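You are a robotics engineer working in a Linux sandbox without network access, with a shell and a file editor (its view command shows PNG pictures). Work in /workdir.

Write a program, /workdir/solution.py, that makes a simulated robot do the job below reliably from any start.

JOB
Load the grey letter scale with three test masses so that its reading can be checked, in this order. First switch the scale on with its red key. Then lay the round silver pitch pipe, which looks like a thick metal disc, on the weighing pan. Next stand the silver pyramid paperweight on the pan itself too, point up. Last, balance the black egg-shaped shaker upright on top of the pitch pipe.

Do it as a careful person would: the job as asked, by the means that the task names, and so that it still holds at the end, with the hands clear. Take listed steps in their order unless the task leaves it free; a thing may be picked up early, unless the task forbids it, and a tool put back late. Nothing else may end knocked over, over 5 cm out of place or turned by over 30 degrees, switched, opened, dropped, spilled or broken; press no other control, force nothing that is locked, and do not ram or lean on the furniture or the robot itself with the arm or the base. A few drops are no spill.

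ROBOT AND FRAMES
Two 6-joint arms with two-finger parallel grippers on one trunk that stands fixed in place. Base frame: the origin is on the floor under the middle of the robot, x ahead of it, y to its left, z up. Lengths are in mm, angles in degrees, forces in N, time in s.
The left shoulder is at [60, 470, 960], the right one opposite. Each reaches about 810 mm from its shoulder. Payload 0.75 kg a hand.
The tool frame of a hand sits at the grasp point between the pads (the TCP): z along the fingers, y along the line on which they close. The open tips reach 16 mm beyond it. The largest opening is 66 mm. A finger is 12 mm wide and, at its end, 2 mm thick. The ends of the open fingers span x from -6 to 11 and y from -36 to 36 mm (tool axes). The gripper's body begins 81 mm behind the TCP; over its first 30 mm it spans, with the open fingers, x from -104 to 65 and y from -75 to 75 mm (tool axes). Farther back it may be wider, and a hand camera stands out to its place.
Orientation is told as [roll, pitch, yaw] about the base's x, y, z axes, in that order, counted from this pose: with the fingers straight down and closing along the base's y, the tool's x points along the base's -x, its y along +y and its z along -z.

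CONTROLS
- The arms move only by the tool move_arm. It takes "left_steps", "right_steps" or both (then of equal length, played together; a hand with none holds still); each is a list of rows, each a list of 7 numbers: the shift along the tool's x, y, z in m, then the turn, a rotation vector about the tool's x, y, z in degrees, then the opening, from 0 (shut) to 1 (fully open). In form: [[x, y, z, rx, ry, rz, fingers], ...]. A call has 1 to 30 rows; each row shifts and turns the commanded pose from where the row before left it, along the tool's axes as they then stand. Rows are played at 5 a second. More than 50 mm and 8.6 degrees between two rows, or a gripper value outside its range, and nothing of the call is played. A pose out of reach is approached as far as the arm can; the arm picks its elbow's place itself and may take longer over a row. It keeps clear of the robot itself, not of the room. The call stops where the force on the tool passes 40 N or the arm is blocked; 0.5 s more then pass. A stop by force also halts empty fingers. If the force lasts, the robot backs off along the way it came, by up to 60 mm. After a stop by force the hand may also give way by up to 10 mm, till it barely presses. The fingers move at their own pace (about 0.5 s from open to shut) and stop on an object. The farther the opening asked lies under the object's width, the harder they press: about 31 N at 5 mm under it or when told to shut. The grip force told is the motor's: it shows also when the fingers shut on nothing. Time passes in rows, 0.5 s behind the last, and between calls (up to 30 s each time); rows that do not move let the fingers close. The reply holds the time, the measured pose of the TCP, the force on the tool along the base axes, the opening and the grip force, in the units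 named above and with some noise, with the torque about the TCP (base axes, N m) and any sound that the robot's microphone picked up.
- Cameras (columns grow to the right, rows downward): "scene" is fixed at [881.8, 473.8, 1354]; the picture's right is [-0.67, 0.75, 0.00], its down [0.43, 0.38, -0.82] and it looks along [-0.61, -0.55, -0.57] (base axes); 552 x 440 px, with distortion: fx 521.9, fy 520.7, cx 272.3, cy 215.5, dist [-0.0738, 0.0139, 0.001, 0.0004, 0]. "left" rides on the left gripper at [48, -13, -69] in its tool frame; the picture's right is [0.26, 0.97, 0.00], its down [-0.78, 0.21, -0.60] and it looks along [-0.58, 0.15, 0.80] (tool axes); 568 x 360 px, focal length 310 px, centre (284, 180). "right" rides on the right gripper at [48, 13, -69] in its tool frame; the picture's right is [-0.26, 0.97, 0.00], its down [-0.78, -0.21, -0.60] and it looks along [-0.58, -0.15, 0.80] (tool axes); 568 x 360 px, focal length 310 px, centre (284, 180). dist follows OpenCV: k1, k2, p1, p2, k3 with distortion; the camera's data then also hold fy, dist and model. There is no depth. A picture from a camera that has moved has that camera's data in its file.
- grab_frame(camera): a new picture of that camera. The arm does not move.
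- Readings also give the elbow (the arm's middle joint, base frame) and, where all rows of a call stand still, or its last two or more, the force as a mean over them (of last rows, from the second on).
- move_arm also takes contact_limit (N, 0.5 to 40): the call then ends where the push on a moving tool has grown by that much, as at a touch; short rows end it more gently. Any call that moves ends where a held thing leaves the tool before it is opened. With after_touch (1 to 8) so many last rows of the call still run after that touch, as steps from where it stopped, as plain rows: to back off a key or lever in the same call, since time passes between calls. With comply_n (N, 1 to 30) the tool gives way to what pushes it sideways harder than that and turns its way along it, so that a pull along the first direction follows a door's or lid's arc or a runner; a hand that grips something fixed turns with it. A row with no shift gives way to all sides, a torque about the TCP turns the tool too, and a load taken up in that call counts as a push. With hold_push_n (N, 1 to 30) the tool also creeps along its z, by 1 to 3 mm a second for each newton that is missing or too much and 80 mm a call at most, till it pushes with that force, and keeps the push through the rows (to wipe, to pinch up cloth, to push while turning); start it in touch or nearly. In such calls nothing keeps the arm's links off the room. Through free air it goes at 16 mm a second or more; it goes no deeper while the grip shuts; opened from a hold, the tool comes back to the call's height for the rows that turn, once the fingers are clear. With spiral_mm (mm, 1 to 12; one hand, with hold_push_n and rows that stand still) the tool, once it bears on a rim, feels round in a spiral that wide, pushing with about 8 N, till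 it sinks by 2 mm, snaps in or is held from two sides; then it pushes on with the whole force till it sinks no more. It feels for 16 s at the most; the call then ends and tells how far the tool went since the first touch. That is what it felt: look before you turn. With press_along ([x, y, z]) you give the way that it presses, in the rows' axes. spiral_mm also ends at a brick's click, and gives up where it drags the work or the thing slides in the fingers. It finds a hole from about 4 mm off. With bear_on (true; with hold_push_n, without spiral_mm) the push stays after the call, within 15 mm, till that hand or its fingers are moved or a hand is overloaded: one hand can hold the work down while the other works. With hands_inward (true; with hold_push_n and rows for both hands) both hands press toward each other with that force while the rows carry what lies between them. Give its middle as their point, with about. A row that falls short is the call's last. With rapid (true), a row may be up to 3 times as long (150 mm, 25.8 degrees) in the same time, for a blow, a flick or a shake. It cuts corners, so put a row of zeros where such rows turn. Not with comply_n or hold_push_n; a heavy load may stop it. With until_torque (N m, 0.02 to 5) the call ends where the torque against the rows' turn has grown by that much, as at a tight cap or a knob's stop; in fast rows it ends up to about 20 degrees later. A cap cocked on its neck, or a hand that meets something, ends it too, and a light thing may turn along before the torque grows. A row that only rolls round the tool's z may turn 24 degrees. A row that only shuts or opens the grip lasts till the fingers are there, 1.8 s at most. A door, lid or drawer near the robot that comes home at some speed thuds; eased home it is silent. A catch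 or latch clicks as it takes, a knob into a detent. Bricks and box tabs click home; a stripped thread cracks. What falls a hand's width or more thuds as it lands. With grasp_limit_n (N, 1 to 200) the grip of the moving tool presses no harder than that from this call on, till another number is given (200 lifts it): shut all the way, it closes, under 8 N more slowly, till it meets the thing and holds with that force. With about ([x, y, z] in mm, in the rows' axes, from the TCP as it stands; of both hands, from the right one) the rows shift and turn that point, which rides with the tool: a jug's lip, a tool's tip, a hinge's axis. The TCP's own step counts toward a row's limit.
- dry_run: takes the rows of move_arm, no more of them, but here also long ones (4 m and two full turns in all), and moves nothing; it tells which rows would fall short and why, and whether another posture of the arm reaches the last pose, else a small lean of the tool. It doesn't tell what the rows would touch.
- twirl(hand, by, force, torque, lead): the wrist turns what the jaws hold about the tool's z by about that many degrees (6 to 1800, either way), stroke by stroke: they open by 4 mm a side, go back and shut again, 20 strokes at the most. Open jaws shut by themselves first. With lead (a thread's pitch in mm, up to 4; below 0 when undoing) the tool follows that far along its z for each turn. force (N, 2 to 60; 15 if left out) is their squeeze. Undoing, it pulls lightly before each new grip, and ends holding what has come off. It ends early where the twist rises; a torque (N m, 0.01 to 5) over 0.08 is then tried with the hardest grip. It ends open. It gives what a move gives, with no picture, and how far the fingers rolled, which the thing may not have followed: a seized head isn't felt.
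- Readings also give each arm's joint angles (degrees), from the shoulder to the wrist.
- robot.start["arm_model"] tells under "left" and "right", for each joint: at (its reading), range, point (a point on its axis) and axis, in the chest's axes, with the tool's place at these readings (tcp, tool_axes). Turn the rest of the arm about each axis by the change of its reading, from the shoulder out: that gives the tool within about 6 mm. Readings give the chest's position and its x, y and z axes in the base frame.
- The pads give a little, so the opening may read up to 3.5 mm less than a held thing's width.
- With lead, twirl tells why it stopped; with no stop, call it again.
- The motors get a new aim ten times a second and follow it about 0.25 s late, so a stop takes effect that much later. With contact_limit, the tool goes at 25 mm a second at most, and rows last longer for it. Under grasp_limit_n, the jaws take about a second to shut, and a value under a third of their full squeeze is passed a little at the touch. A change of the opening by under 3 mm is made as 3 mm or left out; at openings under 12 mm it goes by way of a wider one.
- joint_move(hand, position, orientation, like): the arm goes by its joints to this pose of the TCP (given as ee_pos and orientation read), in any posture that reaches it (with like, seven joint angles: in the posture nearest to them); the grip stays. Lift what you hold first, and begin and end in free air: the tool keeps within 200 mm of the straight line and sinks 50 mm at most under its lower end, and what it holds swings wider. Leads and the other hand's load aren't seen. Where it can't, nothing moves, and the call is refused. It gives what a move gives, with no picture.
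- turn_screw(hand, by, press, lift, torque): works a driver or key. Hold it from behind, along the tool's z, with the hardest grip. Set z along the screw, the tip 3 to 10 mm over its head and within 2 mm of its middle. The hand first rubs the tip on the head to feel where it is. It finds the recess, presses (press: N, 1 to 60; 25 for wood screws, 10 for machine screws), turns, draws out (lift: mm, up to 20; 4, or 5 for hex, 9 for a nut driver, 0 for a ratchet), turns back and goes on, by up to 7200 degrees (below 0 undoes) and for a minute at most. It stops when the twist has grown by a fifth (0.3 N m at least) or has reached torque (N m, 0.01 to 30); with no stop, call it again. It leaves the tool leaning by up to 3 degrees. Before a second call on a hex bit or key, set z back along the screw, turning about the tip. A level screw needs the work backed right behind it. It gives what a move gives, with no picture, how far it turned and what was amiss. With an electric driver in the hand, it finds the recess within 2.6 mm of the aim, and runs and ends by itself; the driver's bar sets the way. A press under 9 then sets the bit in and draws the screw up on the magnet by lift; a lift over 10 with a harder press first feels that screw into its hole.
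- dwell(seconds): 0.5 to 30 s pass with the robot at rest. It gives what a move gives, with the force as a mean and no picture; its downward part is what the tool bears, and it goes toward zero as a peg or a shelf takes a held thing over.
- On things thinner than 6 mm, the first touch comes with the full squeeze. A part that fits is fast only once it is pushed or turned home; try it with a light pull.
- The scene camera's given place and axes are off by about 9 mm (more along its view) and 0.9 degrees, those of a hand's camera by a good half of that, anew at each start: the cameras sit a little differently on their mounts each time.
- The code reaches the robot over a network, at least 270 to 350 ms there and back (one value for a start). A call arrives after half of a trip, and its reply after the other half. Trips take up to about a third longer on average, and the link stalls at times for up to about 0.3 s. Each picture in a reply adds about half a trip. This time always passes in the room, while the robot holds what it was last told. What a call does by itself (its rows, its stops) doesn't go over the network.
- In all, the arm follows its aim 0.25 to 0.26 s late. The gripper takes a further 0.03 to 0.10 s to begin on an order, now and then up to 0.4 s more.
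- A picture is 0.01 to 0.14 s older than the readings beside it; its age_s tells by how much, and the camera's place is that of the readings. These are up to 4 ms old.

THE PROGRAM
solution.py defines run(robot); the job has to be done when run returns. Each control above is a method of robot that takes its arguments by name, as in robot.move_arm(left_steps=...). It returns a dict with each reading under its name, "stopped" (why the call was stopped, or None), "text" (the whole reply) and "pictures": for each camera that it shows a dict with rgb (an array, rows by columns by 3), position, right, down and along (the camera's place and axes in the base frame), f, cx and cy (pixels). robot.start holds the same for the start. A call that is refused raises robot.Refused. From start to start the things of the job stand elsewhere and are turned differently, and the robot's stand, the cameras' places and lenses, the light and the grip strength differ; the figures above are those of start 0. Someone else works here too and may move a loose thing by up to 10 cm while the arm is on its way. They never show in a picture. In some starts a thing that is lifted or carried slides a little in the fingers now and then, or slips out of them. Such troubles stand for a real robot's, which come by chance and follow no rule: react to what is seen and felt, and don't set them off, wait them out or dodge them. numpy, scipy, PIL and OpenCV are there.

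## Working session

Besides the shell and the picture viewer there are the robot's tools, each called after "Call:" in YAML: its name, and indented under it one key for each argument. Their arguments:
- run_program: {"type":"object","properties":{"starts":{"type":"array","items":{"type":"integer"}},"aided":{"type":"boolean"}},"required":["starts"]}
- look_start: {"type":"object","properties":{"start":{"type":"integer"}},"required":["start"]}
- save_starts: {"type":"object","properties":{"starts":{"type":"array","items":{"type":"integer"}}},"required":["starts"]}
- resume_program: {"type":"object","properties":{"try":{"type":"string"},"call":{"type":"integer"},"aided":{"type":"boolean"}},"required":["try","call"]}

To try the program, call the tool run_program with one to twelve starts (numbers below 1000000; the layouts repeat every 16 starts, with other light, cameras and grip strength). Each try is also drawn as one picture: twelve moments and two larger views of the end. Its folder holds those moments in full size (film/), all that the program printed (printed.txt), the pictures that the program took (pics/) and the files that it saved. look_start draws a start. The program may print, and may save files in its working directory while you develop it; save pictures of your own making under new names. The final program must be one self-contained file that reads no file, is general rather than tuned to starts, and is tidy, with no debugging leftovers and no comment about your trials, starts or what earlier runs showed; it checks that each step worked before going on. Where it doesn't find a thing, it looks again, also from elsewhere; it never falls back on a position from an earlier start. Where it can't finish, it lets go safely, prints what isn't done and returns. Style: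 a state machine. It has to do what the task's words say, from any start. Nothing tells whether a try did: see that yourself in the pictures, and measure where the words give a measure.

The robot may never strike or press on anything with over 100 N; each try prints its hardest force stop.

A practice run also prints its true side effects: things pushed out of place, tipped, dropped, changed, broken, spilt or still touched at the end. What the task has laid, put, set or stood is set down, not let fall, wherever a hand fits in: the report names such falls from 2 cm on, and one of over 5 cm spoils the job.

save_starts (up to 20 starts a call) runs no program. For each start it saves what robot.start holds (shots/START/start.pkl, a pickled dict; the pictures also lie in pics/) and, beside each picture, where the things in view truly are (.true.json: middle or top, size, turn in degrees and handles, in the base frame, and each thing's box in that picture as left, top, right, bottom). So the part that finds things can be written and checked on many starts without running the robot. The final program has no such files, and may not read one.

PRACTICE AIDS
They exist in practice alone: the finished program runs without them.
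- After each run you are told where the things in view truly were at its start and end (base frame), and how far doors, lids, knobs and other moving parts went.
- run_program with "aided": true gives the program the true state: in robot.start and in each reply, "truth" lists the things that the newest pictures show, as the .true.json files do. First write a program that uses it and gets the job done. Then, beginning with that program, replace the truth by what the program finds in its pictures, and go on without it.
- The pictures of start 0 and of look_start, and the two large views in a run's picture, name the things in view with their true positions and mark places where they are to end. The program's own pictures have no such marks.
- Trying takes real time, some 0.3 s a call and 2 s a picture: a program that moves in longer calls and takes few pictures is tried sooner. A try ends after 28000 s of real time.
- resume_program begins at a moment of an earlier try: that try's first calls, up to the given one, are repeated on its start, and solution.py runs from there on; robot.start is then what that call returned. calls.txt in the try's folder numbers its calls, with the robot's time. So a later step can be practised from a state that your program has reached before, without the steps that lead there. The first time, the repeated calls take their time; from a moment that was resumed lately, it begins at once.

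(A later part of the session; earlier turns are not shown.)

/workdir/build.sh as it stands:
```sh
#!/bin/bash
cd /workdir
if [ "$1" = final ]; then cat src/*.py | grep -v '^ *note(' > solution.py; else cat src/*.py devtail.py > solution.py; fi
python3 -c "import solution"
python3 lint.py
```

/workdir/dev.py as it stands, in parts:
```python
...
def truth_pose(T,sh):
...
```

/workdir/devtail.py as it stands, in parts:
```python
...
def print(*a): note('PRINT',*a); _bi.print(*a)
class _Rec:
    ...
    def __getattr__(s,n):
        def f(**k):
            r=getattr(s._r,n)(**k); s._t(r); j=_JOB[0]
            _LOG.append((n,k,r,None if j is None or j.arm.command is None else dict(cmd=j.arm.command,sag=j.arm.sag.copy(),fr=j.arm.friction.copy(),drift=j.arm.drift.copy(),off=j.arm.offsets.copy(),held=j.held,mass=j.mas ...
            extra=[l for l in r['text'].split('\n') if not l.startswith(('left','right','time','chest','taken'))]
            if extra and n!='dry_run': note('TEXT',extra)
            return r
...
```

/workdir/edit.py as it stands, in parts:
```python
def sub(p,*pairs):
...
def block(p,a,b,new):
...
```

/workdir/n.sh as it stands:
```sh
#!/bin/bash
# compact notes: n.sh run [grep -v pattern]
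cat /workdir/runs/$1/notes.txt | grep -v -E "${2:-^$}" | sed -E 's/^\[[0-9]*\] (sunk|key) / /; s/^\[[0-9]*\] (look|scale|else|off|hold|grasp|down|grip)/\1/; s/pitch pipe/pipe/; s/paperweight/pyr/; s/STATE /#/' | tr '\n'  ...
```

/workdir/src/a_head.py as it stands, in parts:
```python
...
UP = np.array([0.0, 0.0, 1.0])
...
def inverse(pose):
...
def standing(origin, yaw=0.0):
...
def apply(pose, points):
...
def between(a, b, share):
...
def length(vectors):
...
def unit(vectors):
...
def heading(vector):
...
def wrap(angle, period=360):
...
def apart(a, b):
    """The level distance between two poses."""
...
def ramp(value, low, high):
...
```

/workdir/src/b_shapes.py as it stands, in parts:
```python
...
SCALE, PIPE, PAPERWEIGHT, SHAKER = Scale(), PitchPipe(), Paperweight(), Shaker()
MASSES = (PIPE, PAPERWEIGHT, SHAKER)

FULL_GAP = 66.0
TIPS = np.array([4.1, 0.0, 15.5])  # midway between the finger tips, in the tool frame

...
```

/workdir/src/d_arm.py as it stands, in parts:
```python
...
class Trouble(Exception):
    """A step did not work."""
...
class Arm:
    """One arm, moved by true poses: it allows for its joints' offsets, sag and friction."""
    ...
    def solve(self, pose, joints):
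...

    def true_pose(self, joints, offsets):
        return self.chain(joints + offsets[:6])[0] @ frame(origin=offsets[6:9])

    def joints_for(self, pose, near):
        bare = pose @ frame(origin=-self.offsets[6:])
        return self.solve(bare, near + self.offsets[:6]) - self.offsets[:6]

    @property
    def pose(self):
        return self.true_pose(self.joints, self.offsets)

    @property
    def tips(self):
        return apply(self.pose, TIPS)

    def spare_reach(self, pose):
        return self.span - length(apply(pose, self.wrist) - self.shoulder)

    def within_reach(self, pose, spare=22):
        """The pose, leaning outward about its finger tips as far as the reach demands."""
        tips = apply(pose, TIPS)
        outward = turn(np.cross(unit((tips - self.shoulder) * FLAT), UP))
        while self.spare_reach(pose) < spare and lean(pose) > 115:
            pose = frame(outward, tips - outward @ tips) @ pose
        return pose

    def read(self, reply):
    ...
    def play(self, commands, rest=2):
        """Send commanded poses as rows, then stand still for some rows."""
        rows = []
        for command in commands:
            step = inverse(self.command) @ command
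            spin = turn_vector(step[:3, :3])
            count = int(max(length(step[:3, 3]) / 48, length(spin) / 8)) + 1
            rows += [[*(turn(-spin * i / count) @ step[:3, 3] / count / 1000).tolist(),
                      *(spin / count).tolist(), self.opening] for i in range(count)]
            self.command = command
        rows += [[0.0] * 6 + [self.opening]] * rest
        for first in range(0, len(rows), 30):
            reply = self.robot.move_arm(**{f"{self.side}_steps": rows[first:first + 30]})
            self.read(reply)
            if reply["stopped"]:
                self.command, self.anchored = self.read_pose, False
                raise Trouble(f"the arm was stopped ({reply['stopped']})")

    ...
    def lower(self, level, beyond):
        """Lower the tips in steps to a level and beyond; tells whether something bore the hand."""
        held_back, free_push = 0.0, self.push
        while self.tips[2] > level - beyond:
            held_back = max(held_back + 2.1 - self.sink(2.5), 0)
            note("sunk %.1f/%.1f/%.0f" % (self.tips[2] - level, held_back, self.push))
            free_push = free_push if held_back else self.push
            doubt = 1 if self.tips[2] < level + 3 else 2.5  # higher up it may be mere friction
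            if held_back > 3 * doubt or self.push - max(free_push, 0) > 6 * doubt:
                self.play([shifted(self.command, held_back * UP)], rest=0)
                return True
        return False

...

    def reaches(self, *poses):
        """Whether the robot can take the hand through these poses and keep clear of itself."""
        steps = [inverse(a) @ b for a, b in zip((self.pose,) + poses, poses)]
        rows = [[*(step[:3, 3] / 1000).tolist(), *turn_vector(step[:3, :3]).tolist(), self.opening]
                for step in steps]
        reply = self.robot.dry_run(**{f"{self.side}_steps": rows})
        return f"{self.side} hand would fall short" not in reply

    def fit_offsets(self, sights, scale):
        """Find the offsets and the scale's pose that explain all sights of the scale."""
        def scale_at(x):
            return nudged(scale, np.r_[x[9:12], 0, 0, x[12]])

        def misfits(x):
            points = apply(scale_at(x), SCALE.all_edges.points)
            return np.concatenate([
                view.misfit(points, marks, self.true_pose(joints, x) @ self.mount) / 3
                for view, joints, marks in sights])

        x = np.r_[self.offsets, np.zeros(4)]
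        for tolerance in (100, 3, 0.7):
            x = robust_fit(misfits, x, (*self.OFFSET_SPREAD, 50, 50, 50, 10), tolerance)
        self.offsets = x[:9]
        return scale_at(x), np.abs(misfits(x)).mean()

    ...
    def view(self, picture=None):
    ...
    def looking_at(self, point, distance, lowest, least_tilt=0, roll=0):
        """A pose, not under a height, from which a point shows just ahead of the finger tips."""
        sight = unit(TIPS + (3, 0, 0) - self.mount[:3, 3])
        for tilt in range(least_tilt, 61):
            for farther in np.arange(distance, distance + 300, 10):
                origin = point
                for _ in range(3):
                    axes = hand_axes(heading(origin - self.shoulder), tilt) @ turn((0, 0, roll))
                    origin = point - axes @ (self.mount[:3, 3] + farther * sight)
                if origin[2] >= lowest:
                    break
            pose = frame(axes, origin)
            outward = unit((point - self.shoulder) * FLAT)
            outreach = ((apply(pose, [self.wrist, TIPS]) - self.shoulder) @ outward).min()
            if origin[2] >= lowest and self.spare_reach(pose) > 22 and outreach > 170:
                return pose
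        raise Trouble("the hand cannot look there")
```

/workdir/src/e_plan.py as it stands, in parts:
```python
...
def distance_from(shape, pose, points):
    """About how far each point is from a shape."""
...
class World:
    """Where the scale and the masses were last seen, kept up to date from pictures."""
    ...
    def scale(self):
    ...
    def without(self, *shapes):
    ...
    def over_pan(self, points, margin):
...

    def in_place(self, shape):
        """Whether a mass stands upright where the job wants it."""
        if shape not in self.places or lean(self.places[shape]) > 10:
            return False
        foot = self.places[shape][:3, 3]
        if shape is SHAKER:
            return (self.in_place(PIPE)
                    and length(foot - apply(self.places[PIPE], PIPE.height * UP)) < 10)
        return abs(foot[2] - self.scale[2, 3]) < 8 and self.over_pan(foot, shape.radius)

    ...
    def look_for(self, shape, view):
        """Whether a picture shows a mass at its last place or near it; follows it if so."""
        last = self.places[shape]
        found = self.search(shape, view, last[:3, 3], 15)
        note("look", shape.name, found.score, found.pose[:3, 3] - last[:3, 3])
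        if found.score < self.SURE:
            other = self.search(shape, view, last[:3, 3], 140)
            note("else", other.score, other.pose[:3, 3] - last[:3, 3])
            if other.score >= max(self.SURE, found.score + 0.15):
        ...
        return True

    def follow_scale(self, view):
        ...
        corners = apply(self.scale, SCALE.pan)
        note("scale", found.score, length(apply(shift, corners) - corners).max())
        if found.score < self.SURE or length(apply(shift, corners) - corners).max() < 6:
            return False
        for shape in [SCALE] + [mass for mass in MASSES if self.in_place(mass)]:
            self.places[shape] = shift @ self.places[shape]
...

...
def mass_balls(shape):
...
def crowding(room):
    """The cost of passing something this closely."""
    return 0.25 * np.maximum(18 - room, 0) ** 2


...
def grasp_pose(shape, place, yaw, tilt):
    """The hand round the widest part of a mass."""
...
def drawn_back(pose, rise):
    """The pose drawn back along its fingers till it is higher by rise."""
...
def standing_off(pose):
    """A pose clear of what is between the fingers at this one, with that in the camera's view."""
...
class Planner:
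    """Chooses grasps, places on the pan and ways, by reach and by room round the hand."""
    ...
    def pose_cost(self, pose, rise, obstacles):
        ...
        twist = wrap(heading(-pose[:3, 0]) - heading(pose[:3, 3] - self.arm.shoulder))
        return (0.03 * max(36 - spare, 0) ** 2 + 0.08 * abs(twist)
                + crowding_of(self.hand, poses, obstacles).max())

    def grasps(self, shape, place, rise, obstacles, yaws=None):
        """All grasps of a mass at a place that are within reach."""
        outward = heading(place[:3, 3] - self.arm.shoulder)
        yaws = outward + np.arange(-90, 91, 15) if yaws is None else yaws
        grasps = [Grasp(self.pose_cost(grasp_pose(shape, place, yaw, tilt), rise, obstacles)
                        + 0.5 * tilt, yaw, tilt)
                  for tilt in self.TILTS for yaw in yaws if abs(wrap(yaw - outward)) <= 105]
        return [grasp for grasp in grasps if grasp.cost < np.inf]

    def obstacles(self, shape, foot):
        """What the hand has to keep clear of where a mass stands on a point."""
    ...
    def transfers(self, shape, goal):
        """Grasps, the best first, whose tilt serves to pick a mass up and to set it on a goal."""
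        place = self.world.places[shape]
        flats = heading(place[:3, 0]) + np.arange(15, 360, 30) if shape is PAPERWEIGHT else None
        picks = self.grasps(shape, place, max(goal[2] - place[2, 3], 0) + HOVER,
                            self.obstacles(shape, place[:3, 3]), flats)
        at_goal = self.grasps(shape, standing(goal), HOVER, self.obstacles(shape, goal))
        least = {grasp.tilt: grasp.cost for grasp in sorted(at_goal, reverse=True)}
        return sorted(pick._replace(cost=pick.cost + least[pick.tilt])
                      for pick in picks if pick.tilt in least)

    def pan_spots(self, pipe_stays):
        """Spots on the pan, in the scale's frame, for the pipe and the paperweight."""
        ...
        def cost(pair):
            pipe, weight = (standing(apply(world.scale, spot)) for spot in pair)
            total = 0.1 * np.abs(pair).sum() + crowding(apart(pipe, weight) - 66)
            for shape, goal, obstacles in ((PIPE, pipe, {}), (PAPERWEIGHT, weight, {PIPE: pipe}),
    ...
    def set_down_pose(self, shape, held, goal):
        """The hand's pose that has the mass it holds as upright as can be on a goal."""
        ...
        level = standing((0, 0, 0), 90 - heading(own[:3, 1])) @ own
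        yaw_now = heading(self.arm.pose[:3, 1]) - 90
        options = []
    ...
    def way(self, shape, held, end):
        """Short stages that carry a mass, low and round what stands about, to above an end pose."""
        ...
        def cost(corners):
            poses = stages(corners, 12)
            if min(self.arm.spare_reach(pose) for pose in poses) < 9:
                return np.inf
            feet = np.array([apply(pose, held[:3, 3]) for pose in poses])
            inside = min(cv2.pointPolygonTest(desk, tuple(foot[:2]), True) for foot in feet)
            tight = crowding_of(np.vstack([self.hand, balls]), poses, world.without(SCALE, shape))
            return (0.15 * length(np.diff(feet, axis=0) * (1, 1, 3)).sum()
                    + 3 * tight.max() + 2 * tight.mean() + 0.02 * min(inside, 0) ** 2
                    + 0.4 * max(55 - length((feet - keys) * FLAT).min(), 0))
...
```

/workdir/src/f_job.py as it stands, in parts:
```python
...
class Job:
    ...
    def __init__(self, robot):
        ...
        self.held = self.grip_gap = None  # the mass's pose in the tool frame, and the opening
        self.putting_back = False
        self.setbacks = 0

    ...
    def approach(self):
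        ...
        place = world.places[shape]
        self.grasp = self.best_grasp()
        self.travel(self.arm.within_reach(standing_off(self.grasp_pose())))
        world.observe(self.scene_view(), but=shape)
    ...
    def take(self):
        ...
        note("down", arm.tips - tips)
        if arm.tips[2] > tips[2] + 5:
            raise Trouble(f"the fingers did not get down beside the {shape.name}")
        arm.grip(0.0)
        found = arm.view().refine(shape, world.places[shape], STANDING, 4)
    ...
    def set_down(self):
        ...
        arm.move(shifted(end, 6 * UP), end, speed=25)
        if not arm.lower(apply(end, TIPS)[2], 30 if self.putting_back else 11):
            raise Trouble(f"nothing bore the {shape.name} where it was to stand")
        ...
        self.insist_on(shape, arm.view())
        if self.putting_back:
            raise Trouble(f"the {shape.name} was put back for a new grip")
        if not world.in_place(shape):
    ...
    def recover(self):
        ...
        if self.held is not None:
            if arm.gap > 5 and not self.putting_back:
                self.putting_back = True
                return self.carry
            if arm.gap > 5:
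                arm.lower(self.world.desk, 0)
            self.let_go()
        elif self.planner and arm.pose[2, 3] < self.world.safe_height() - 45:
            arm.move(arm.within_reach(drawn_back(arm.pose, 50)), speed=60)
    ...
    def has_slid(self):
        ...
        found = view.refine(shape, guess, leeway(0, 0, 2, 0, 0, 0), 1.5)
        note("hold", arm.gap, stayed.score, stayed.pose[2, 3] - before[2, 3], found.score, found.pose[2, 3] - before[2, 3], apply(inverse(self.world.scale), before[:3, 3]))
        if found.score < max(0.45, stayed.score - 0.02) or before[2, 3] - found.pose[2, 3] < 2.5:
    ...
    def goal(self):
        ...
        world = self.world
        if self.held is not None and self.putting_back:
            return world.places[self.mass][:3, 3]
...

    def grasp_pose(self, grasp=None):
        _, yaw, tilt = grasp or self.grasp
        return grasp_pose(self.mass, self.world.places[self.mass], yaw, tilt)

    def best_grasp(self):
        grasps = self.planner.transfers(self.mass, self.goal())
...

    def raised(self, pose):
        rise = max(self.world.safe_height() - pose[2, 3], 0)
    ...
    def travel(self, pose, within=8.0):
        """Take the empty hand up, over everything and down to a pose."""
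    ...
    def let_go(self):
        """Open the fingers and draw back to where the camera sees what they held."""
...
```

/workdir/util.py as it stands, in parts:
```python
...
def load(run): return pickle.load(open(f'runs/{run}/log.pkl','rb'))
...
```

```bash
cd /workdir && ./n.sh 012_start10
```

```text
[1] #make_room;[5] #find_scale;[6] #calibrate;scale 0.95;scale 0.97;scale 0.98;scale 0.97;scale 0.98;[16] calib [-0. -0.1 0.5 -3.5 1.6 0.1 0.6 0.9 0. ] 0.13 [-7.6 2.5 0.5];[16] #survey;[18] shaker 0.92 [576.3 268.8 807.4];[18] pyr 0.88 [662.9 177.6 807.3];[18] pipe 0.88 [416.6 16.3 807.6];[18] #choose;[18] #switch_on;scale 0.99 0.66;look pyr 0.88 [3.7 2.2 -0.3];[20] display 0.99 0.03;scale 0.61 1.58; 0.7/6; 0.2/7;[26] TEXT ['heard: click']; -2.4/8;[26] pressed [0.1 -1.5 -2.4];scale 0.99 0.99;look pyr 0.88 [3.6 1.9 -0.3];[31] display 0.99 1.19;[31] #choose;[31] dict_values([array([42., -22., 0.]), array([-42., 0., 0.])]);[31] #approach;grasp pipe 15.61 -6.84 12;scale 0.98 0.07;look shaker 0.93 [0.1 -0.3 0. ];look pyr 0.85 [0.1 0. 0. ];scale 0.59 2.17;look pyr 0.48 [11.5 6.4 0.3];else 0.57 [29.8 16.1 -0.4];look pipe 0.98 [-0.4 -2.3 0.1];grasp pipe 15.59 -97.01 12;[34] #take;look pipe 0.93 [2.4 0.3 0.1];off -1.44;look pipe 0.93 [-0.1 0.1 -0.1];off 0.67; -1.5/1.9/5; -1.5/3.9/8;down [0.5 -1.2 -1.5];grip 58.80 0.92 [0.7 0. 0.2];[44] #carry;hold 58.80 0.93 0.04 0.93 0.04 [147.5 -44.7 10.1];hold 58.80 0.90 0.04 0.90 0.04 [110.7 -37.6 12.2];hold 58.80 0.90 0.03 0.90 0.03 [75.3 -29.6 14.3];hold 58.80 0.71 0.01 0.71 0.01 [41.2 -22.4 13.5];[53] #set_down;scale 0.98 0.29;look shaker 0.93 [0.1 -0.2 0. ];look pyr 0.85 [-0.1 0.1 0.1];scale 0.28 1.76; -0.5/1.3/5; -1.5/2.3/9; -2.2/3.7/11;[60] placed [0.6 -0.2 -2.1];look pipe 0.92 [-0.1 -0.3 1.9];[64] #choose;[64] dict_values([array([42.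 , -21.2, -0. ]), array([-50., -30., 0.])]);[64] #approach;grasp pyr 97.30 311.90 27;scale 0.31 496.16;scale 0.11 4.86;look pyr 0.90 [1.3 2. -1.2];grasp pyr 87.96 312.07 27;[67] #take;look pyr 0.91 [0. 0.5 0. ];off -0.43;look pyr 0.89 [-0.2 0.3 1.3];off 1.17; -1.0/2.0/4; -1.0/4.1/7;down [0. 0.1 -1. ];grip 53.60 0.94 [-0.2 -0. 0.8];[77] #carry;[80] TEXT ['stops so far: 1, the hardest at 40 N', 'stopped in row 3 (left hand): the force on the tool passed its limit at 40 N (the readings are from after the stop); the commanded pose is now the measured one'];[80] PRINT Setback: the arm was stopped (stopped in row 3 (left hand): the force on the tool passed its limit at 40 N (the readings are from after the stop); the commanded pose is now the measured one);[80] #recover;[80] #carry;[81] TEXT ['stops so far: 2, the hardest at 40 N', 'stopped in row 3 (left hand): the force on the tool passed its limit at 40 N (the readings are from after the stop); the commanded pose is now the measured one'];[81] PRINT Setback: the arm was stopped (stopped in row 3 (left hand): the force on the tool passed its limit at 40 N (the readings are from after the stop); the commanded pose is now the measured one);[81] #recover;[82] TEXT ['stops so far: 2, the hardest at 40 N']; 33.6/2.8/-1;[83] TEXT ['stops so far: 2, the hardest at 40 N']; 33.9/5.2/1;[84] TEXT ['stops so far: 2, the hardest at 40 N']; 30.1/3.5/1;[85] TEXT ['stops so far: 2, the hardest at 40 N']; 27.3/2.8/1;[86] TEXT ['stops so far: 2, the hardest at 40 N']; 27.2/4.8/1;[87] TEXT ['stops so far: 2, the hardest at 40 N']; 26.6/6.3/-1;[88] TEXT ['stops so far: 2, the hardest at 40 N']; 25.8/7.6/1;[89] TEXT ['stops so far: 2, the hardest at 40 N'];[90] TEXT ['stops so far: 2, the hardest at 40 N'];[91] TEXT ['stops so far: 2, the hardest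 at 40 N'];[92] TEXT ['stops so far: 2, the hardest at 40 N'];[93] TEXT ['stops so far: 2, the hardest at 40 N'];[94] TEXT ['stops so far: 2, the hardest at 40 N'];[95] TEXT ['stops so far: 2, the hardest at 40 N'];[96] TEXT ['stops so far: 2, the hardest at 40 N'];[96] #choose;[96] dict_values([array([42. , -21.2, -0. ]), array([-50., -30., 0.])]);[96] #approach;grasp pyr 33.86 343.92 30;[97] TEXT ['stops so far: 2, the hardest at 40 N'];[98] TEXT ['stops so far: 2, the hardest at 40 N'];scale 0.38 408.43;look shaker 0.86 [0. -0.1 -0. ];scale 0.15 5.03;look pyr 0.86 [-0.9 1. -26.2];grasp pyr 91.88 314.88 27;[100] #take;[101] TEXT ['stops so far: 2, the hardest at 40 N'];[102] TEXT ['stops so far: 2, the hardest at 40 N'];look pyr 0.91 [-0.1 -1.1 0.2];off 1.96;[104] TEXT ['stops so far: 2, the hardest at 40 N'];look pyr 0.89 [-0.3 0.1 1.2];off 0.18;[106] TEXT ['stops so far: 2, the hardest at 40 N'];[107] TEXT ['stops so far: 2, the hardest at 40 N']; -1.2/2.0/5;[108] TEXT ['stops so far: 2, the hardest at 40 N']; -1.2/4.1/7;[109] TEXT ['stops so far: 2, the hardest at 40 N'];down [-0.6 -0.4 -1. ];[110] TEXT ['stops so far: 2, the hardest at 40 N'];grip 53.60 0.92 [-0.3 -0.2 0.5];[111] #carry;[112] TEXT ['stops so far: 2, the hardest at 40 N'];[113] TEXT ['stops so far: 3, the hardest at 40 N', 'stopped in row 3 (left hand): the force on the tool passed its limit at 40 N (the readings are from after the stop); the commanded pose is now the measured one'];[113] PRINT Setback: the arm was stopped (stopped in row 3 (left hand): the force on the tool passed its limit at 40 N (the readings are from after the stop); the commanded pose is now the measured one);[113] #recover;[113] #carry;[114] TEXT ['stops so far: 4, the hardest at 40 N', 'stopped in row 3 (left hand): the force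 on the tool passed its limit at 40 N (the readings are from after the stop); the commanded pose is now the measured one'];[114] PRINT Setback: the arm was stopped (stopped in row 3 (left hand): the force on the tool passed its limit at 40 N (the readings are from after the stop); the commanded pose is now the measured one);[114] #recover;[115] TEXT ['stops so far: 4, the hardest at 40 N']; 46.3/0.3/-1;[116] TEXT ['stops so far: 4, the hardest at 40 N']; 45.3/1.4/4;[117] TEXT ['stops so far: 4, the hardest at 40 N']; 44.0/2.2/4;[118] TEXT ['stops so far: 4, the hardest at 40 N']; 43.6/3.9/5;[119] TEXT ['stops so far: 4, the hardest at 40 N']; 39.4/1.8/4;[120] TEXT ['stops so far: 4, the hardest at 40 N']; 37.7/2.2/4;[121] TEXT ['stops so far: 4, the hardest at 40 N']; 34.9/1.4/4;[122] TEXT ['stops so far: 4, the hardest at 40 N']; 33.4/2.1/4;[123] TEXT ['stops so far: 4, the hardest at 40 N']; 29.7/0.5/4;[124] TEXT ['stops so far: 4, the hardest at 40 N']; 27.8/0.7/4;[125] TEXT ['stops so far: 4, the hardest at 40 N']; 23.4/0.0/3;[126] TEXT ['stops so far: 4, the hardest at 40 N']; 22.0/0.7/3;[127] TEXT ['stops so far: 4, the hardest at 40 N']; 20.2/1.0/4;[128] TEXT ['stops so far: 4, the hardest at 40 N']; 18.4/1.3/4;[129] TEXT ['stops so far: 4, the hardest at 40 N']; 16.3/1.3/4;[130] TEXT ['stops so far: 4, the hardest at 40 N']; 13.4/0.5/4;[131] TEXT ['stops so far: 4, the hardest at 40 N']; 10.6/0.0/4;[132] TEXT ['stops so far: 4, the hardest at 40 N']; 7.4/0.0/4;[133] TEXT ['stops so far: 4, the hardest at 40 N']; 5.9/0.6/4;[134] TEXT ['stops so far: 4, the hardest at 40 N']; 2.0/0.0/3;[135] TEXT ['stops so far: 4, the hardest at 40 N']; 1.5/1.6/6;[136] TEXT ['stops so far: 4, the hardest at 40 N']; 1.5/3.7/6;[137] TEXT ['stops so far: 4, the hardest at 40 N'];[138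] TEXT ['stops so far: 4, the hardest at 40 N'];[139] TEXT ['stops so far: 4, the hardest at 40 N'];[140] TEXT ['stops so far: 4, the hardest at 40 N'];[141] TEXT ['stops so far: 4, the hardest at 40 N'];[142] TEXT ['stops so far: 4, the hardest at 40 N'];[143] TEXT ['stops so far: 4, the hardest at 40 N'];[143] #choose;[143] dict_values([array([42. , -21.2, -0. ]), array([-50., -30., 0.])]);[143] #approach;grasp pyr 86.15 317.68 27;[144] TEXT ['stops so far: 4, the hardest at 40 N'];scale 0.30 496.12;scale 0.07 0.88;look pyr 0.88 [0.1 -0.9 -1.9];grasp pyr 90.35 318.22 30;[146] #take;[147] TEXT ['stops so far: 4, the hardest at 40 N'];look pyr 0.89 [-0. 0.5 0.4];off -1.36;[149] TEXT ['stops so far: 4, the hardest at 40 N'];look pyr 0.89 [-0.5 0.3 1.1];off 0.09;[151] TEXT ['stops so far: 4, the hardest at 40 N'];[152] TEXT ['stops so far: 4, the hardest at 40 N']; 0.3/2.0/3;[153] TEXT ['stops so far: 4, the hardest at 40 N']; -1.0/2.8/5;[154] TEXT ['stops so far: 4, the hardest at 40 N']; -1.1/4.8/6;[155] TEXT ['stops so far: 4, the hardest at 40 N'];down [-0.9 -1.1 -1. ];[156] TEXT ['stops so far: 4, the hardest at 40 N'];grip 53.60 0.91 [-0.5 -0.5 0.6];[157] #carry;[158] TEXT ['stops so far: 4, the hardest at 40 N'];[159] TEXT ['stops so far: 4, the hardest at 40 N'];hold 53.60 0.89 -0.03 0.89 -0.03 [-141.1 10. 9.8];[161] TEXT ['stops so far: 4, the hardest at 40 N'];hold 53.60 0.88 -0.06 0.88 -0.06 [-109.9 -2.9 13.3];[163] TEXT ['stops so far: 4, the hardest at 40 N'];hold 53.60 0.91 -0.06 0.91 -0.06 [-80. -15.8 14.6];[165] TEXT ['stops so far: 4, the hardest at 40 N'];hold 53.60 0.89 -0.09 0.88 -0.09 [-49. -30.5 14.6];[166] #set_down;scale 0.28 446.39;look shaker 0.92 [0. -0.2 -0. ];scale 0.10 43.11;[169] TEXT ['stops so far: 4, the hardest at 40 N'];[170] TEXT ['stops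 so far: 4, the hardest at 40 N']; 0.1/1.1/5;[171] TEXT ['stops so far: 4, the hardest at 40 N']; 0.0/3.1/7;[172] TEXT ['stops so far: 4, the hardest at 40 N'];[172] placed [0.4 0.3 -0.1];[173] TEXT ['stops so far: 4, the hardest at 40 N'];[174] TEXT ['stops so far: 4, the hardest at 40 N'];[175] TEXT ['stops so far: 4, the hardest at 40 N'];look pyr 1.02 [0.8 -0.8 -1.8];[176] #choose;[176] #approach;grasp shaker 34.01 -6.29 12;[177] TEXT ['stops so far: 4, the hardest at 40 N'];scale 0.29 446.69;scale 0.18 405.66;look shaker 0.92 [-2.8 1.6 0.7];grasp shaker 34.09 -6.25 12;[179] #take;[180] TEXT ['stops so far: 4, the hardest at 40 N'];look shaker 0.91 [0.1 0.2 -0.1];off 0.43;[182] TEXT ['stops so far: 4, the hardest at 40 N'];look shaker 0.93 [0.2 0. 0.3];off 0.85;[184] TEXT ['stops so far: 4, the hardest at 40 N'];down [0.5 0.3 -1.1];[185] TEXT ['stops so far: 4, the hardest at 40 N'];grip 52.00 0.84 [0.4 -0.1 -0.2];[186] #carry;[187] TEXT ['stops so far: 4, the hardest at 40 N'];hold 52.00 0.87 -0.09 0.82 -0.55 [-142.5 -119. 9.8];[189] TEXT ['stops so far: 4, the hardest at 40 N'];hold 52.00 0.82 -0.03 0.78 -0.54 [-105.6 -109.1 12.5];[191] TEXT ['stops so far: 4, the hardest at 40 N'];hold 52.00 0.80 -0.21 0.77 -0.45 [-71.3 -102.6 13.2];[193] TEXT ['stops so far: 4, the hardest at 40 N'];hold 52.00 0.74 0.01 0.73 -0.51 [-34.6 -96.5 24.3];[195] TEXT ['stops so far: 4, the hardest at 40 N'];hold 52.00 0.72 0.09 0.71 -0.55 [-8.8 -72.6 27.2];[197] TEXT ['stops so far: 4, the hardest at 40 N'];hold 52.00 0.86 -0.18 0.81 -0.63 [17.7 -47.4 27.7];[199] TEXT ['stops so far: 4, the hardest at 40 N'];hold 52.00 0.84 0.12 0.80 -0.59 [45. -22.6 28. ];[200] #set_down;scale 0.98 0.67;look pyr 0.77 [-3.5 -0.6 1.6];scale 0.05 2.82;[203] TEXT ['stops so far: 4, the hardest at 40 N'];[204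] TEXT ['stops so far: 4, the hardest at 40 N']; -0.6/0.0/9;[205] TEXT ['stops so far: 4, the hardest at 40 N']; -2.1/0.6/12;[206] TEXT ['stops so far: 4, the hardest at 40 N']; -2.6/2.1/13;[207] TEXT ['stops so far: 4, the hardest at 40 N']; -3.2/3.7/15;[208] TEXT ['stops so far: 4, the hardest at 40 N'];[208] placed [1.7 -2. -3. ];[209] TEXT ['stops so far: 4, the hardest at 40 N'];[210] TEXT ['stops so far: 4, the hardest at 40 N'];[211] TEXT ['stops so far: 4, the hardest at 40 N'];look shaker 1.09 [-0.7 0.5 4.2];[212] #choose;[212] #final_check;[213] TEXT ['stops so far: 4, the hardest at 40 N'];scale 0.94 1.40;look pyr 0.89 [-0.2 0.1 0.7];[214] display 0.94 1.17;[215] TEXT ['stops so far: 4, the hardest at 40 N'];look pyr 0.80 [-3.1 2.5 1.8];[217] TEXT ['stops so far: 4, the hardest at 40 N'];look shaker 1.10 [0.3 -0.5 -0.3];[218] #finish;[219] TEXT ['stops so far: 4, the hardest at 40 N'];[219] PRINT The scale is on and loaded.;
```

```bash
cd /workdir && sed -i "s/'chest','taken'))/'chest','taken','stops so','stopped in'))/" devtail.py && cat > tmp/k.py <<'E'
exec(open('dev.py').read())
class R: pass
for run in ('009_start0','009_start6','009_start8','009_start10','012_start10'):
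    d=load(run); r=R(); r.start=d['log'][0][2]; a=Arm(r,'left'); o=[]
    for i,(n,k,rep,st) in enumerate(d['log']):
        if 'left_ee_pos' in rep and i>4:
            a.read(rep); F=np.array(rep.get('left_mean force',rep['left_force'])); sp=a.spare_reach(a.read_pose)
            w=apply(a.read_pose,a.wrist); ax=unit(np.cross(UP,w-a.shoulder))
            ts=np.cross(w-a.shoulder,F)@ax/1000; te=np.cross(w-a.elbow,F)@ax/1000
            o.append((length(F),sp,ts,te))
            if run[:3]=='012' and (76<=i<=81 or 110<=i<=114 or 156<=i<=165): print(i,rep['left_ee_pos'],F,'sp %.0f cmdsp %.0f ts %.1f te %.1f'%(sp,a.spare_reach(st['cmd']),ts,te),rep['left_moment'],st['drift'][[1,2,4]],rep['stopped'] and 'STOP')
    o=np.array(o); print(run,'top',o[np.argsort(-o[:,0])[:4]].round(1).tolist(),'ts',o[:,2].min().round(1),o[:,2].max().round(1),'te',o[:,3].min().round(1),o[:,3].max().round(1))
E
OMP_NUM_THREADS=1 python3 - < tmp/k.py
```

```text
009_start0 top [[33.5, 21.6, 5.9, 0.4], [29.7, 24.9, -2.3, 1.4], [29.5, 24.9, -2.5, 1.3], [29.2, 26.2, -2.2, 1.5]] ts -7.4 6.7 te -4.7 3.2
009_start6 top [[36.2, 9.4, 4.4, 0.3], [35.3, 10.3, -4.3, -0.2], [35.0, 9.9, -5.1, -0.7], [28.9, 31.2, -2.3, 1.6]] ts -5.8 4.8 te -2.9 2.8
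009_start8 top [[30.8, 21.7, -1.8, 1.6], [29.6, 26.6, -1.5, 1.9], [29.4, 31.3, -2.6, 1.5], [28.3, 35.3, -1.6, 2.1]] ts -4.5 6.1 te -3.4 3.3
009_start10 top [[33.5, 22.4, -2.1, 1.7], [32.9, 22.5, -2.2, 1.6], [32.8, 21.2, -2.1, 1.6], [31.8, 57.2, 5.8, -1.0]] ts -6.6 6.3 te -4.8 3.2
77 [661.1, 169.6, 868.3] [ -0.21   0.49 -10.48] sp 13 cmdsp 12 ts 6.1 te 3.1 [-0.05, -0.31, 0.05] [-1. -1.  1.] None
78 [663.2, 170.9, 872.5] [22.52 -9.62 -7.02] sp 13 cmdsp 13 ts 6.2 te 1.7 [0.11, -0.05, 0.02] [-1.  1. -1.] None
79 [664.3, 170.6, 877.8] [ 38.04 -16.43  -4.15] sp 13 cmdsp 13 ts 6.2 te 0.6 [-0.14, -0.08, 0.0] [-1.  1. -1.] STOP
80 [663.2, 170.1, 863.3] [-24.    9.4  -4.6] sp 17 cmdsp 22 ts 0.7 te 2.2 [0.0, -0.29, 0.11] [ 1.  1. -1.] STOP
81 [663.3, 170.0, 864.0] [-11.33   4.43  -1.35] sp 16 cmdsp 17 ts -0.2 te 0.8 [0.2, 0.27, -0.08] [ 1.  1. -1.] None
111 [659.5, 169.7, 866.0] [ -0.07   0.46 -10.93] sp 16 cmdsp 16 ts 6.4 te 3.3 [-0.21, -0.26, 0.05] [-1. -1.  1.] None
112 [661.8, 169.1, 873.1] [ 28.31 -11.52  -6.82] sp 16 cmdsp 17 ts 6.6 te 1.3 [-0.14, 0.03, 0.04] [-1.  1. -1.] STOP
113 [661.1, 167.8, 878.2] [-31.5  12.6  -3.7] sp 18 cmdsp 10 ts -1.0 te 2.0 [-0.04, -0.29, 0.03] [ 1. -1.  1.] STOP
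114 [661.3, 168.2, 876.4] [-21.94   8.98  -0.55] sp 17 cmdsp 18 ts -1.8 te 0.8 [0.19, 0.26, -0.08] [ 1. -1.  1.] None
157 [660.0, 168.6, 866.3] [ -0.2    0.41 -11.17] sp 27 cmdsp 24 ts 6.4 te 3.3 [-0.21, -0.29, 0.09] [-1. -1.  1.] None
158 [662.2, 169.1, 874.6] [ -0.59  -0.17 -11.  ] sp 26 cmdsp 24 ts 6.3 te 3.3 [-0.21, -0.23, 0.12] [-1. -1.  1.] None
160 [631.1, 157.1, 877.8] [ 29.41 -13.03  -5.64] sp 50 cmdsp 50 ts 5.9 te -0.8 [0.01, 0.39, -0.13] [-1.  1. -1.] None
162 [600.8, 145.6, 878.9] [ 25.87 -12.44  -5.94] sp 72 cmdsp 72 ts 5.6 te -1.1 [0.05, 0.35, -0.1] [-1.  1. -1.] None
164 [568.3, 134.5, 878.5] [ 22.45 -12.43  -6.43] sp 94 cmdsp 94 ts 5.5 te -1.2 [0.09, 0.38, -0.11] [-1.  1. -1.] None
012_start10 top [[41.6, 12.8, 6.2, 0.6], [34.1, 18.1, -1.0, 2.0], [34.0, 18.2, -2.7, 1.1], [33.9, 17.5, -1.5, 1.7]] ts -5.9 6.6 te -5.1 3.3
```

```bash
cd /workdir && python3 - <<'E'
from edit import *
block('src/d_arm.py','    def reaches(','    def fit_offsets(','')
sub('src/b_shapes.py',('FULL_GAP = 66.0\n',''))
sub('src/d_arm.py',('''            doubt = 1 if self.tips[2] < level + 3 else 2.5  # higher up it may be mere friction
            if held_back > 3 * doubt or self.push - max(free_push, 0) > 6 * doubt:''','''            doubt = ramp(self.tips[2] - level, 2, 8)  # above the level it may be mere friction
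            if held_back > 3 + 12 * doubt or self.push - max(free_push, 0) > 6 + 12 * doubt:'''),
('''raise Trouble(f"the arm was stopped ({reply['stopped']})")''','''note("STOP", reply["stopped"][:90])
                raise Trouble("the arm was stopped on its way")'''),
('def within_reach(self, pose, spare=22):','def within_reach(self, pose, spare=38):'),
('self.spare_reach(pose) > 22 and','self.spare_reach(pose) > 38 and'))
sub('src/e_plan.py',
('''    return 0.25 * np.maximum(18 - room, 0) ** 2
''','''    return 0.1 * np.maximum(18 - room, 0) ** 2 + 4 * np.maximum(6 - room, 0) ** 2


def stretching(spare):
    """The cost of so little spare reach: in a straight arm, friction passes for a great force."""
    return 0.02 * np.maximum(45 - spare, 0) ** 2 + 0.5 * np.maximum(32 - spare, 0) ** 2
'''),
('''        return (0.03 * max(36 - spare, 0) ** 2 + 0.08 * abs(twist)
''','''        return (stretching(spare) + 0.08 * abs(twist)
'''),
('''    def grasps(self, shape, place, rise, obstacles, yaws=None):''','''    def grasps(self, shape, place, rise, obstacles, step=15):'''),
('''        yaws = outward + np.arange(-90, 91, 15) if yaws is None else yaws
''',''),
('''for yaw in yaws if abs(wrap(yaw - outward)) <= 105]''','''for yaw in outward + np.arange(-90, 91, step)]'''),
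('''        flats = heading(place[:3, 0]) + np.arange(15, 360, 30) if shape is PAPERWEIGHT else None
''',''),
('''self.obstacles(shape, place[:3, 3]), flats)''','''self.obstacles(shape, place[:3, 3]), step=5)'''),
('''        return sorted(pick._replace(cost=pick.cost + least[pick.tilt])
                      for pick in picks if pick.tilt in least)''','''
        def off_flats(yaw):
            return abs(wrap(yaw - heading(place[:3, 0]) - 15, 30)) * (shape is PAPERWEIGHT)

        return [pick._replace(cost=pick.cost + least[pick.tilt] + off_flats(pick.yaw))
                for pick in picks if pick.tilt in least]'''),
('"""Grasps, the best first, whose tilt serves to pick a mass up and to set it on a goal."""','"""The grasps whose tilt serves both to pick a mass up and to set it on a goal."""'),
('''            total = 0.1 * np.abs(pair).sum() + crowding(apart(pipe, weight) - 66)''','''            total = (crowding(apart(pipe, weight) - 66)
                     + crowding(SCALE.half_pan - np.abs(pair[1][:2]) - 30).sum())'''),
('''            if min(self.arm.spare_reach(pose) for pose in poses) < 9:
                return np.inf
''','''            spare = min(self.arm.spare_reach(pose) for pose in poses)
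'''),
('''            return (0.15 * length(np.diff(feet, axis=0) * (1, 1, 3)).sum()
''','''            return (0.15 * length(np.diff(feet, axis=0) * (1, 1, 3)).sum() + stretching(spare)
'''),
('''    def in_place(self, shape):''','''    def ground_under(self, point):
        return np.r_[point[:2], self.scale[2, 3] if self.over_pan(point, 0) else self.desk]

    def in_place(self, shape):'''),
('''        note("scale", found.score, length(apply(shift, corners) - corners).max())
''',''),
('''        for shape in [SCALE] + [mass''','''        note("SCALE MOVED", found.score, length(apply(shift, corners) - corners).max())
        for shape in [SCALE] + [mass'''),
('''        note("look", shape.name, found.score, found.pose[:3, 3] - last[:3, 3])
''','''        note("look", "S" if view.distortion.any() else "H", shape.name, found.score, (found.pose[:3, 3] - last[:3, 3]).round().astype(int))
'''))
sub('src/f_job.py',
('''        self.grasp = self.best_grasp()
        self.travel(''','''        self.grasp = self.best_grasp(turning_cost=0.01)
        self.travel('''),
('''        self.grasp = self.best_grasp()
        return self.take''','''        self.grasp = self.best_grasp(turning_cost=0.4)
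        if abs(wrap(self.grasp.yaw - self.arm.yaw)) > 20:
            self.travel(self.arm.within_reach(standing_off(self.grasp_pose())))
        return self.take'''),
('''        if arm.tips[2] > tips[2] + 5:
''','''        if arm.tips[2] > tips[2] + 5:
            self.blocked.append((shape, self.grasp.yaw))
'''),
('''        self.putting_back = False
        self.setbacks = 0''','''        self.retreats = 0  # setbacks with the mass in hand; it is put back at the first
        self.blocked = []  # masses with the yaw at which the fingers met something
        self.setbacks = 0'''),
('''        self.putting_back = False
        return self.carry''','''        self.retreats = 0
        return self.carry'''),
('30 if self.putting_back else 11','30 if self.retreats else 11'),
('''        if self.putting_back:
            raise''','''        if self.retreats:
            raise'''),
('''            if arm.gap > 5 and not self.putting_back:
                self.putting_back = True
                return self.carry
            if arm.gap > 5:
                arm.lower(self.world.desk, 0)
            self.let_go()
''','''            self.retreats += 1
            if arm.gap > 5 and self.retreats == 1:
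                return self.carry
            if arm.gap > 5 and self.retreats <= 3:
                ground = self.world.ground_under(apply(arm.pose, self.held[:3, 3]))
                self.world.places[self.mass] = standing(ground)
                return self.set_down
            self.let_go()
'''),
('''                self.putting_back = True
            return True''','''                self.retreats = max(self.retreats, 1)
            return True'''),
('if self.held is not None and self.putting_back:','if self.held is not None and self.retreats:'),
('''    def grasp_pose(self, grasp=None):
        _, yaw, tilt = grasp or self.grasp
        return grasp_pose(self.mass, self.world.places[self.mass], yaw, tilt)
''','''    def grasp_pose(self):
        return grasp_pose(self.mass, self.world.places[self.mass], self.grasp.yaw, self.grasp.tilt)
'''),
('''stayed.score, stayed.pose[2, 3] - before[2, 3], found.score, found.pose[2, 3] - before[2, 3], apply(inverse(self.world.scale), before[:3, 3]))''','''stayed.score, found.score, "%.1f" % (found.pose[2, 3] - before[2, 3]), apply(inverse(self.world.scale), before[:3, 3]).round().astype(int))'''))
block('src/f_job.py','    def best_grasp(','    def raised(','''    def best_grasp(self, turning_cost):
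        def cost(grasp):
            blocked = sum(shape is self.mass and abs(wrap(grasp.yaw - yaw)) < 30
                          for shape, yaw in self.blocked)
            return grasp.cost + turning_cost * abs(wrap(grasp.yaw - self.arm.yaw)) + 60 * blocked

        grasps = self.planner.transfers(self.mass, self.goal())
        if not grasps:
            raise Trouble(f"the {self.mass.name} is out of reach")
        note("grasp", self.mass.name, np.round(min(grasps, key=cost)).astype(int))
        return min(grasps, key=cost)

''')
sub('src/d_arm.py',('''    def spare_reach(self''','''    @property
    def yaw(self):
        return heading(self.pose[:3, 1]) - 90

    def spare_reach(self'''))
sub('src/e_plan.py',('yaw_now = heading(self.arm.pose[:3, 1]) - 90','yaw_now = self.arm.yaw'))
E
./build.sh
cat > t_plan.py <<'E'
exec(open('dev.py').read())
note=lambda *a:None
class R: pass
for s in map(int,sys.argv[1:]):
    r=R(); r.start=pickle.load(open(f'shots/{s}/start.pkl','rb')); T={t['name']:t for t in json.load(open(f'shots/{s}/pics/000_scene.true.json'))['things']}
    w=World(); w.places={sh:truth_pose(T,sh) for sh in (SCALE,)+MASSES}
    a=Arm(r,'left' if w.scale[1,3]>-100 else 'right'); P=Planner(a,w); t0=time.time()
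    sp=P.pan_spots(False); o='%2d %s %s %.0fs'%(s,sp[PIPE][:2].astype(int),sp[PAPERWEIGHT][:2].astype(int),time.time()-t0)
    for sh in MASSES:
        if sh is PAPERWEIGHT: sp=P.pan_spots(True); o+=' %s'%sp[sh][:2].astype(int)
        goal=apply(w.scale,sp[sh]) if sh is not SHAKER else apply(w.places[PIPE],16*UP)
        g=min(P.transfers(sh,goal)); gp=grasp_pose(sh,w.places[sh],g.yaw,g.tilt); held=inverse(gp)@w.places[sh]
        a.joints=a.solve(gp,a.home); end=P.set_down_pose(sh,held,goal); way=P.way(sh,held,end)
        def room(poses,ob,balls): return min([(distance_from(k,p,apply(q,balls[:,:3]))-balls[:,3]).min() for k,p in ob.items() for q in poses]+[99])
        b=mass_balls(sh); b[:,:3]=apply(held,b[:,:3]); b=np.vstack([b,P.hand])
        fine=[between(x,y,k) for x,y in zip([gp]+way,way) for k in (.25,.5,.75,1)]
        o+=' | c%3.0f t%2d w%3.0f sp%3.0f rm%2.0f>%2.0f>%2.0f sp%3.0f n%d h%2.0f'%(g.cost,g.tilt,wrap(g.yaw-heading(gp[:3,3]-a.shoulder)),a.spare_reach(gp),room([drawn_back(gp,k) for k in range(0,90,10)]+[standing_off(gp)],w.without(sh),P.hand),room(fine,w.without(sh,SCALE),b),room([drawn_back(end,k) for k in range(0,90,10)],w.without(sh,SCALE,PIPE if sh is SHAKER else None),P.hand),min(map(a.spare_reach,way)),len(way),max((q@held)[2,3] for q in way)-w.desk)
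        w.places[sh]=end@held
    print(o,flush=True)
E
export OMP_NUM_THREADS=1; (python3 t_plan.py 0 1 2 3 4 5 6 7 > tmp/p1 2>&1 & python3 t_plan.py 8 9 10 11 12 13 14 15 > tmp/p2 2>&1; wait); cat tmp/p1 tmp/p2
```

```text
name trouble 1083
unused set()
long [] lines 1465
 0 [ 42 -22] [-42 -22] 1s | c 21 t21 w  0 sp 91 rm18>99>99 sp 42 n5 h46 [-42 -22] | c 63 t42 w-30 sp 35 rm 9>16>15 sp 32 n4 h46 | c 30 t21 w  0 sp171 rm42>13>23 sp 35 n8 h62
 1 [ 42 -22] [-42   0] 1s | c 12 t 9 w-25 sp 47 rm15>99>99 sp 41 n5 h46 [-42   0] | c 42 t36 w-10 sp 39 rm24>18>16 sp 36 n6 h46 | c 10 t 0 w  0 sp188 rm35>13>21 sp 39 n7 h62
 2 [ 42 -22] [-42 -22] 1s | c  2 t 0 w  0 sp 64 rm15>99>99 sp 38 n4 h46 [-42 -22] | c 34 t21 w-65 sp 39 rm13>19>16 sp 34 n4 h46 | c 12 t 0 w  0 sp206 rm43>13>21 sp 34 n7 h62
 3 [ 42 -22] [-42  22] 1s | c  0 t 0 w  0 sp327 rm18>99>99 sp255 n5 h46 [-42  22] | c  3 t 0 w -5 sp 73 rm41>37>46 sp 66 n6 h46 | c 38 t30 w  0 sp 43 rm97>13>48 sp 38 n10 h62
 4 [ 42 -22] [-42  22] 1s | c  1 t 0 w 10 sp174 rm17>99>99 sp167 n7 h46 [-42  22] | c  6 t 3 w  0 sp 49 rm33>35>30 sp 43 n4 h46 | c 19 t 9 w  0 sp 45 rm28>13>42 sp 39 n7 h62
 5 [ 42 -22] [-42 -22] 1s | c  3 t 0 w-40 sp136 rm16>99>99 sp 52 n5 h46 [-42 -22] | c  8 t 0 w 65 sp 64 rm24>21>17 sp 47 n4 h46 | c  9 t 0 w  0 sp158 rm19>13>23 sp 47 n8 h62
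 6 [ 42 -22] [-42 -22] 1s | c 30 t30 w  0 sp188 rm58>97>90 sp 40 n7 h46 [-42 -22] | c 94 t51 w-35 sp 29 rm 6>24>20 sp 28 n5 h46 | c 38 t30 w  0 sp182 rm41>13>24 sp 33 n7 h62
 7 [ 42 -22] [-42  22] 1s | c  2 t 0 w-25 sp268 rm17>99>99 sp223 n4 h46 [-42  22] | c  3 t 0 w 10 sp 97 rm31>35>32 sp 90 n5 h46 | c 20 t12 w  0 sp 50 rm47>13>36 sp 43 n8 h62
 8 [ 42 -22] [-42 -22] 1s | c 22 t15 w-45 sp 41 rm15>99>98 sp 35 n4 h46 [-42 -22] | c 52 t24 w 20 sp 39 rm 5>19>18 sp 34 n4 h46 | c 20 t 6 w 55 sp 56 rm19>13>23 sp 37 n8 h62
 9 [ 42 -22] [-42 -22] 1s | c  1 t 0 w  0 sp 98 rm14>99>99 sp 50 n5 h46 [-42 -22] | c  9 t 0 w 65 sp 90 rm26>24>21 sp 52 n5 h46 | c  9 t 0 w  0 sp190 rm30>13>21 sp 46 n8 h62
10 [ 42 -22] [-42 -22] 1s | c 19 t15 w 35 sp 56 rm16>99>99 sp 38 n5 h46 [-42 -22] | c 86 t33 w-15 sp 37 rm 4>10>15 sp 32 n5 h46 | c 27 t18 w 20 sp 96 rm16>13>23 sp 42 n7 h62
11 [ 42 -22] [-42  22] 1s | c  2 t 0 w-30 sp314 rm19>99>99 sp231 n5 h46 [-42  22] | c  1 t 0 w-10 sp 86 rm46>35>31 sp 80 n5 h46 | c 12 t 3 w  0 sp 51 rm32>13>32 sp 45 n7 h62
12 [ 42 -22] [-42  22] 1s | c  2 t 0 w-30 sp251 rm17>99>99 sp235 n5 h46 [-42  22] | c  1 t 0 w  5 sp111 rm31>37>34 sp103 n4 h46 | c 18 t 9 w  0 sp 49 rm55>13>33 sp 41 n7 h62
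13 [ 42 -22] [-42 -22] 1s | c 44 t36 w 35 sp 39 rm12>80>71 sp 36 n4 h46 [-42 -22] | c 37 t27 w-35 sp 65 rm20>17>15 sp 36 n5 h46 | c 33 t27 w  0 sp204 rm49>13>23 sp 42 n7 h62
14 [ 42 -22] [-42   0] 1s | c  6 t 6 w  0 sp122 rm25>99>99 sp 43 n6 h46 [-42   0] | c 61 t39 w-55 sp 35 rm15>20>18 sp 32 n4 h46 | c 15 t 6 w  0 sp158 rm31>13>22 sp 38 n8 h62
15 [ 42 -22] [-42  22] 1s | c  0 t 0 w  0 sp255 rm28>99>99 sp186 n5 h46 [-42  22] | c  3 t 0 w-15 sp 51 rm37>33>29 sp 44 n5 h46 | c 14 t 6 w  0 sp 54 rm20>13>33 sp 47 n7 h62
```

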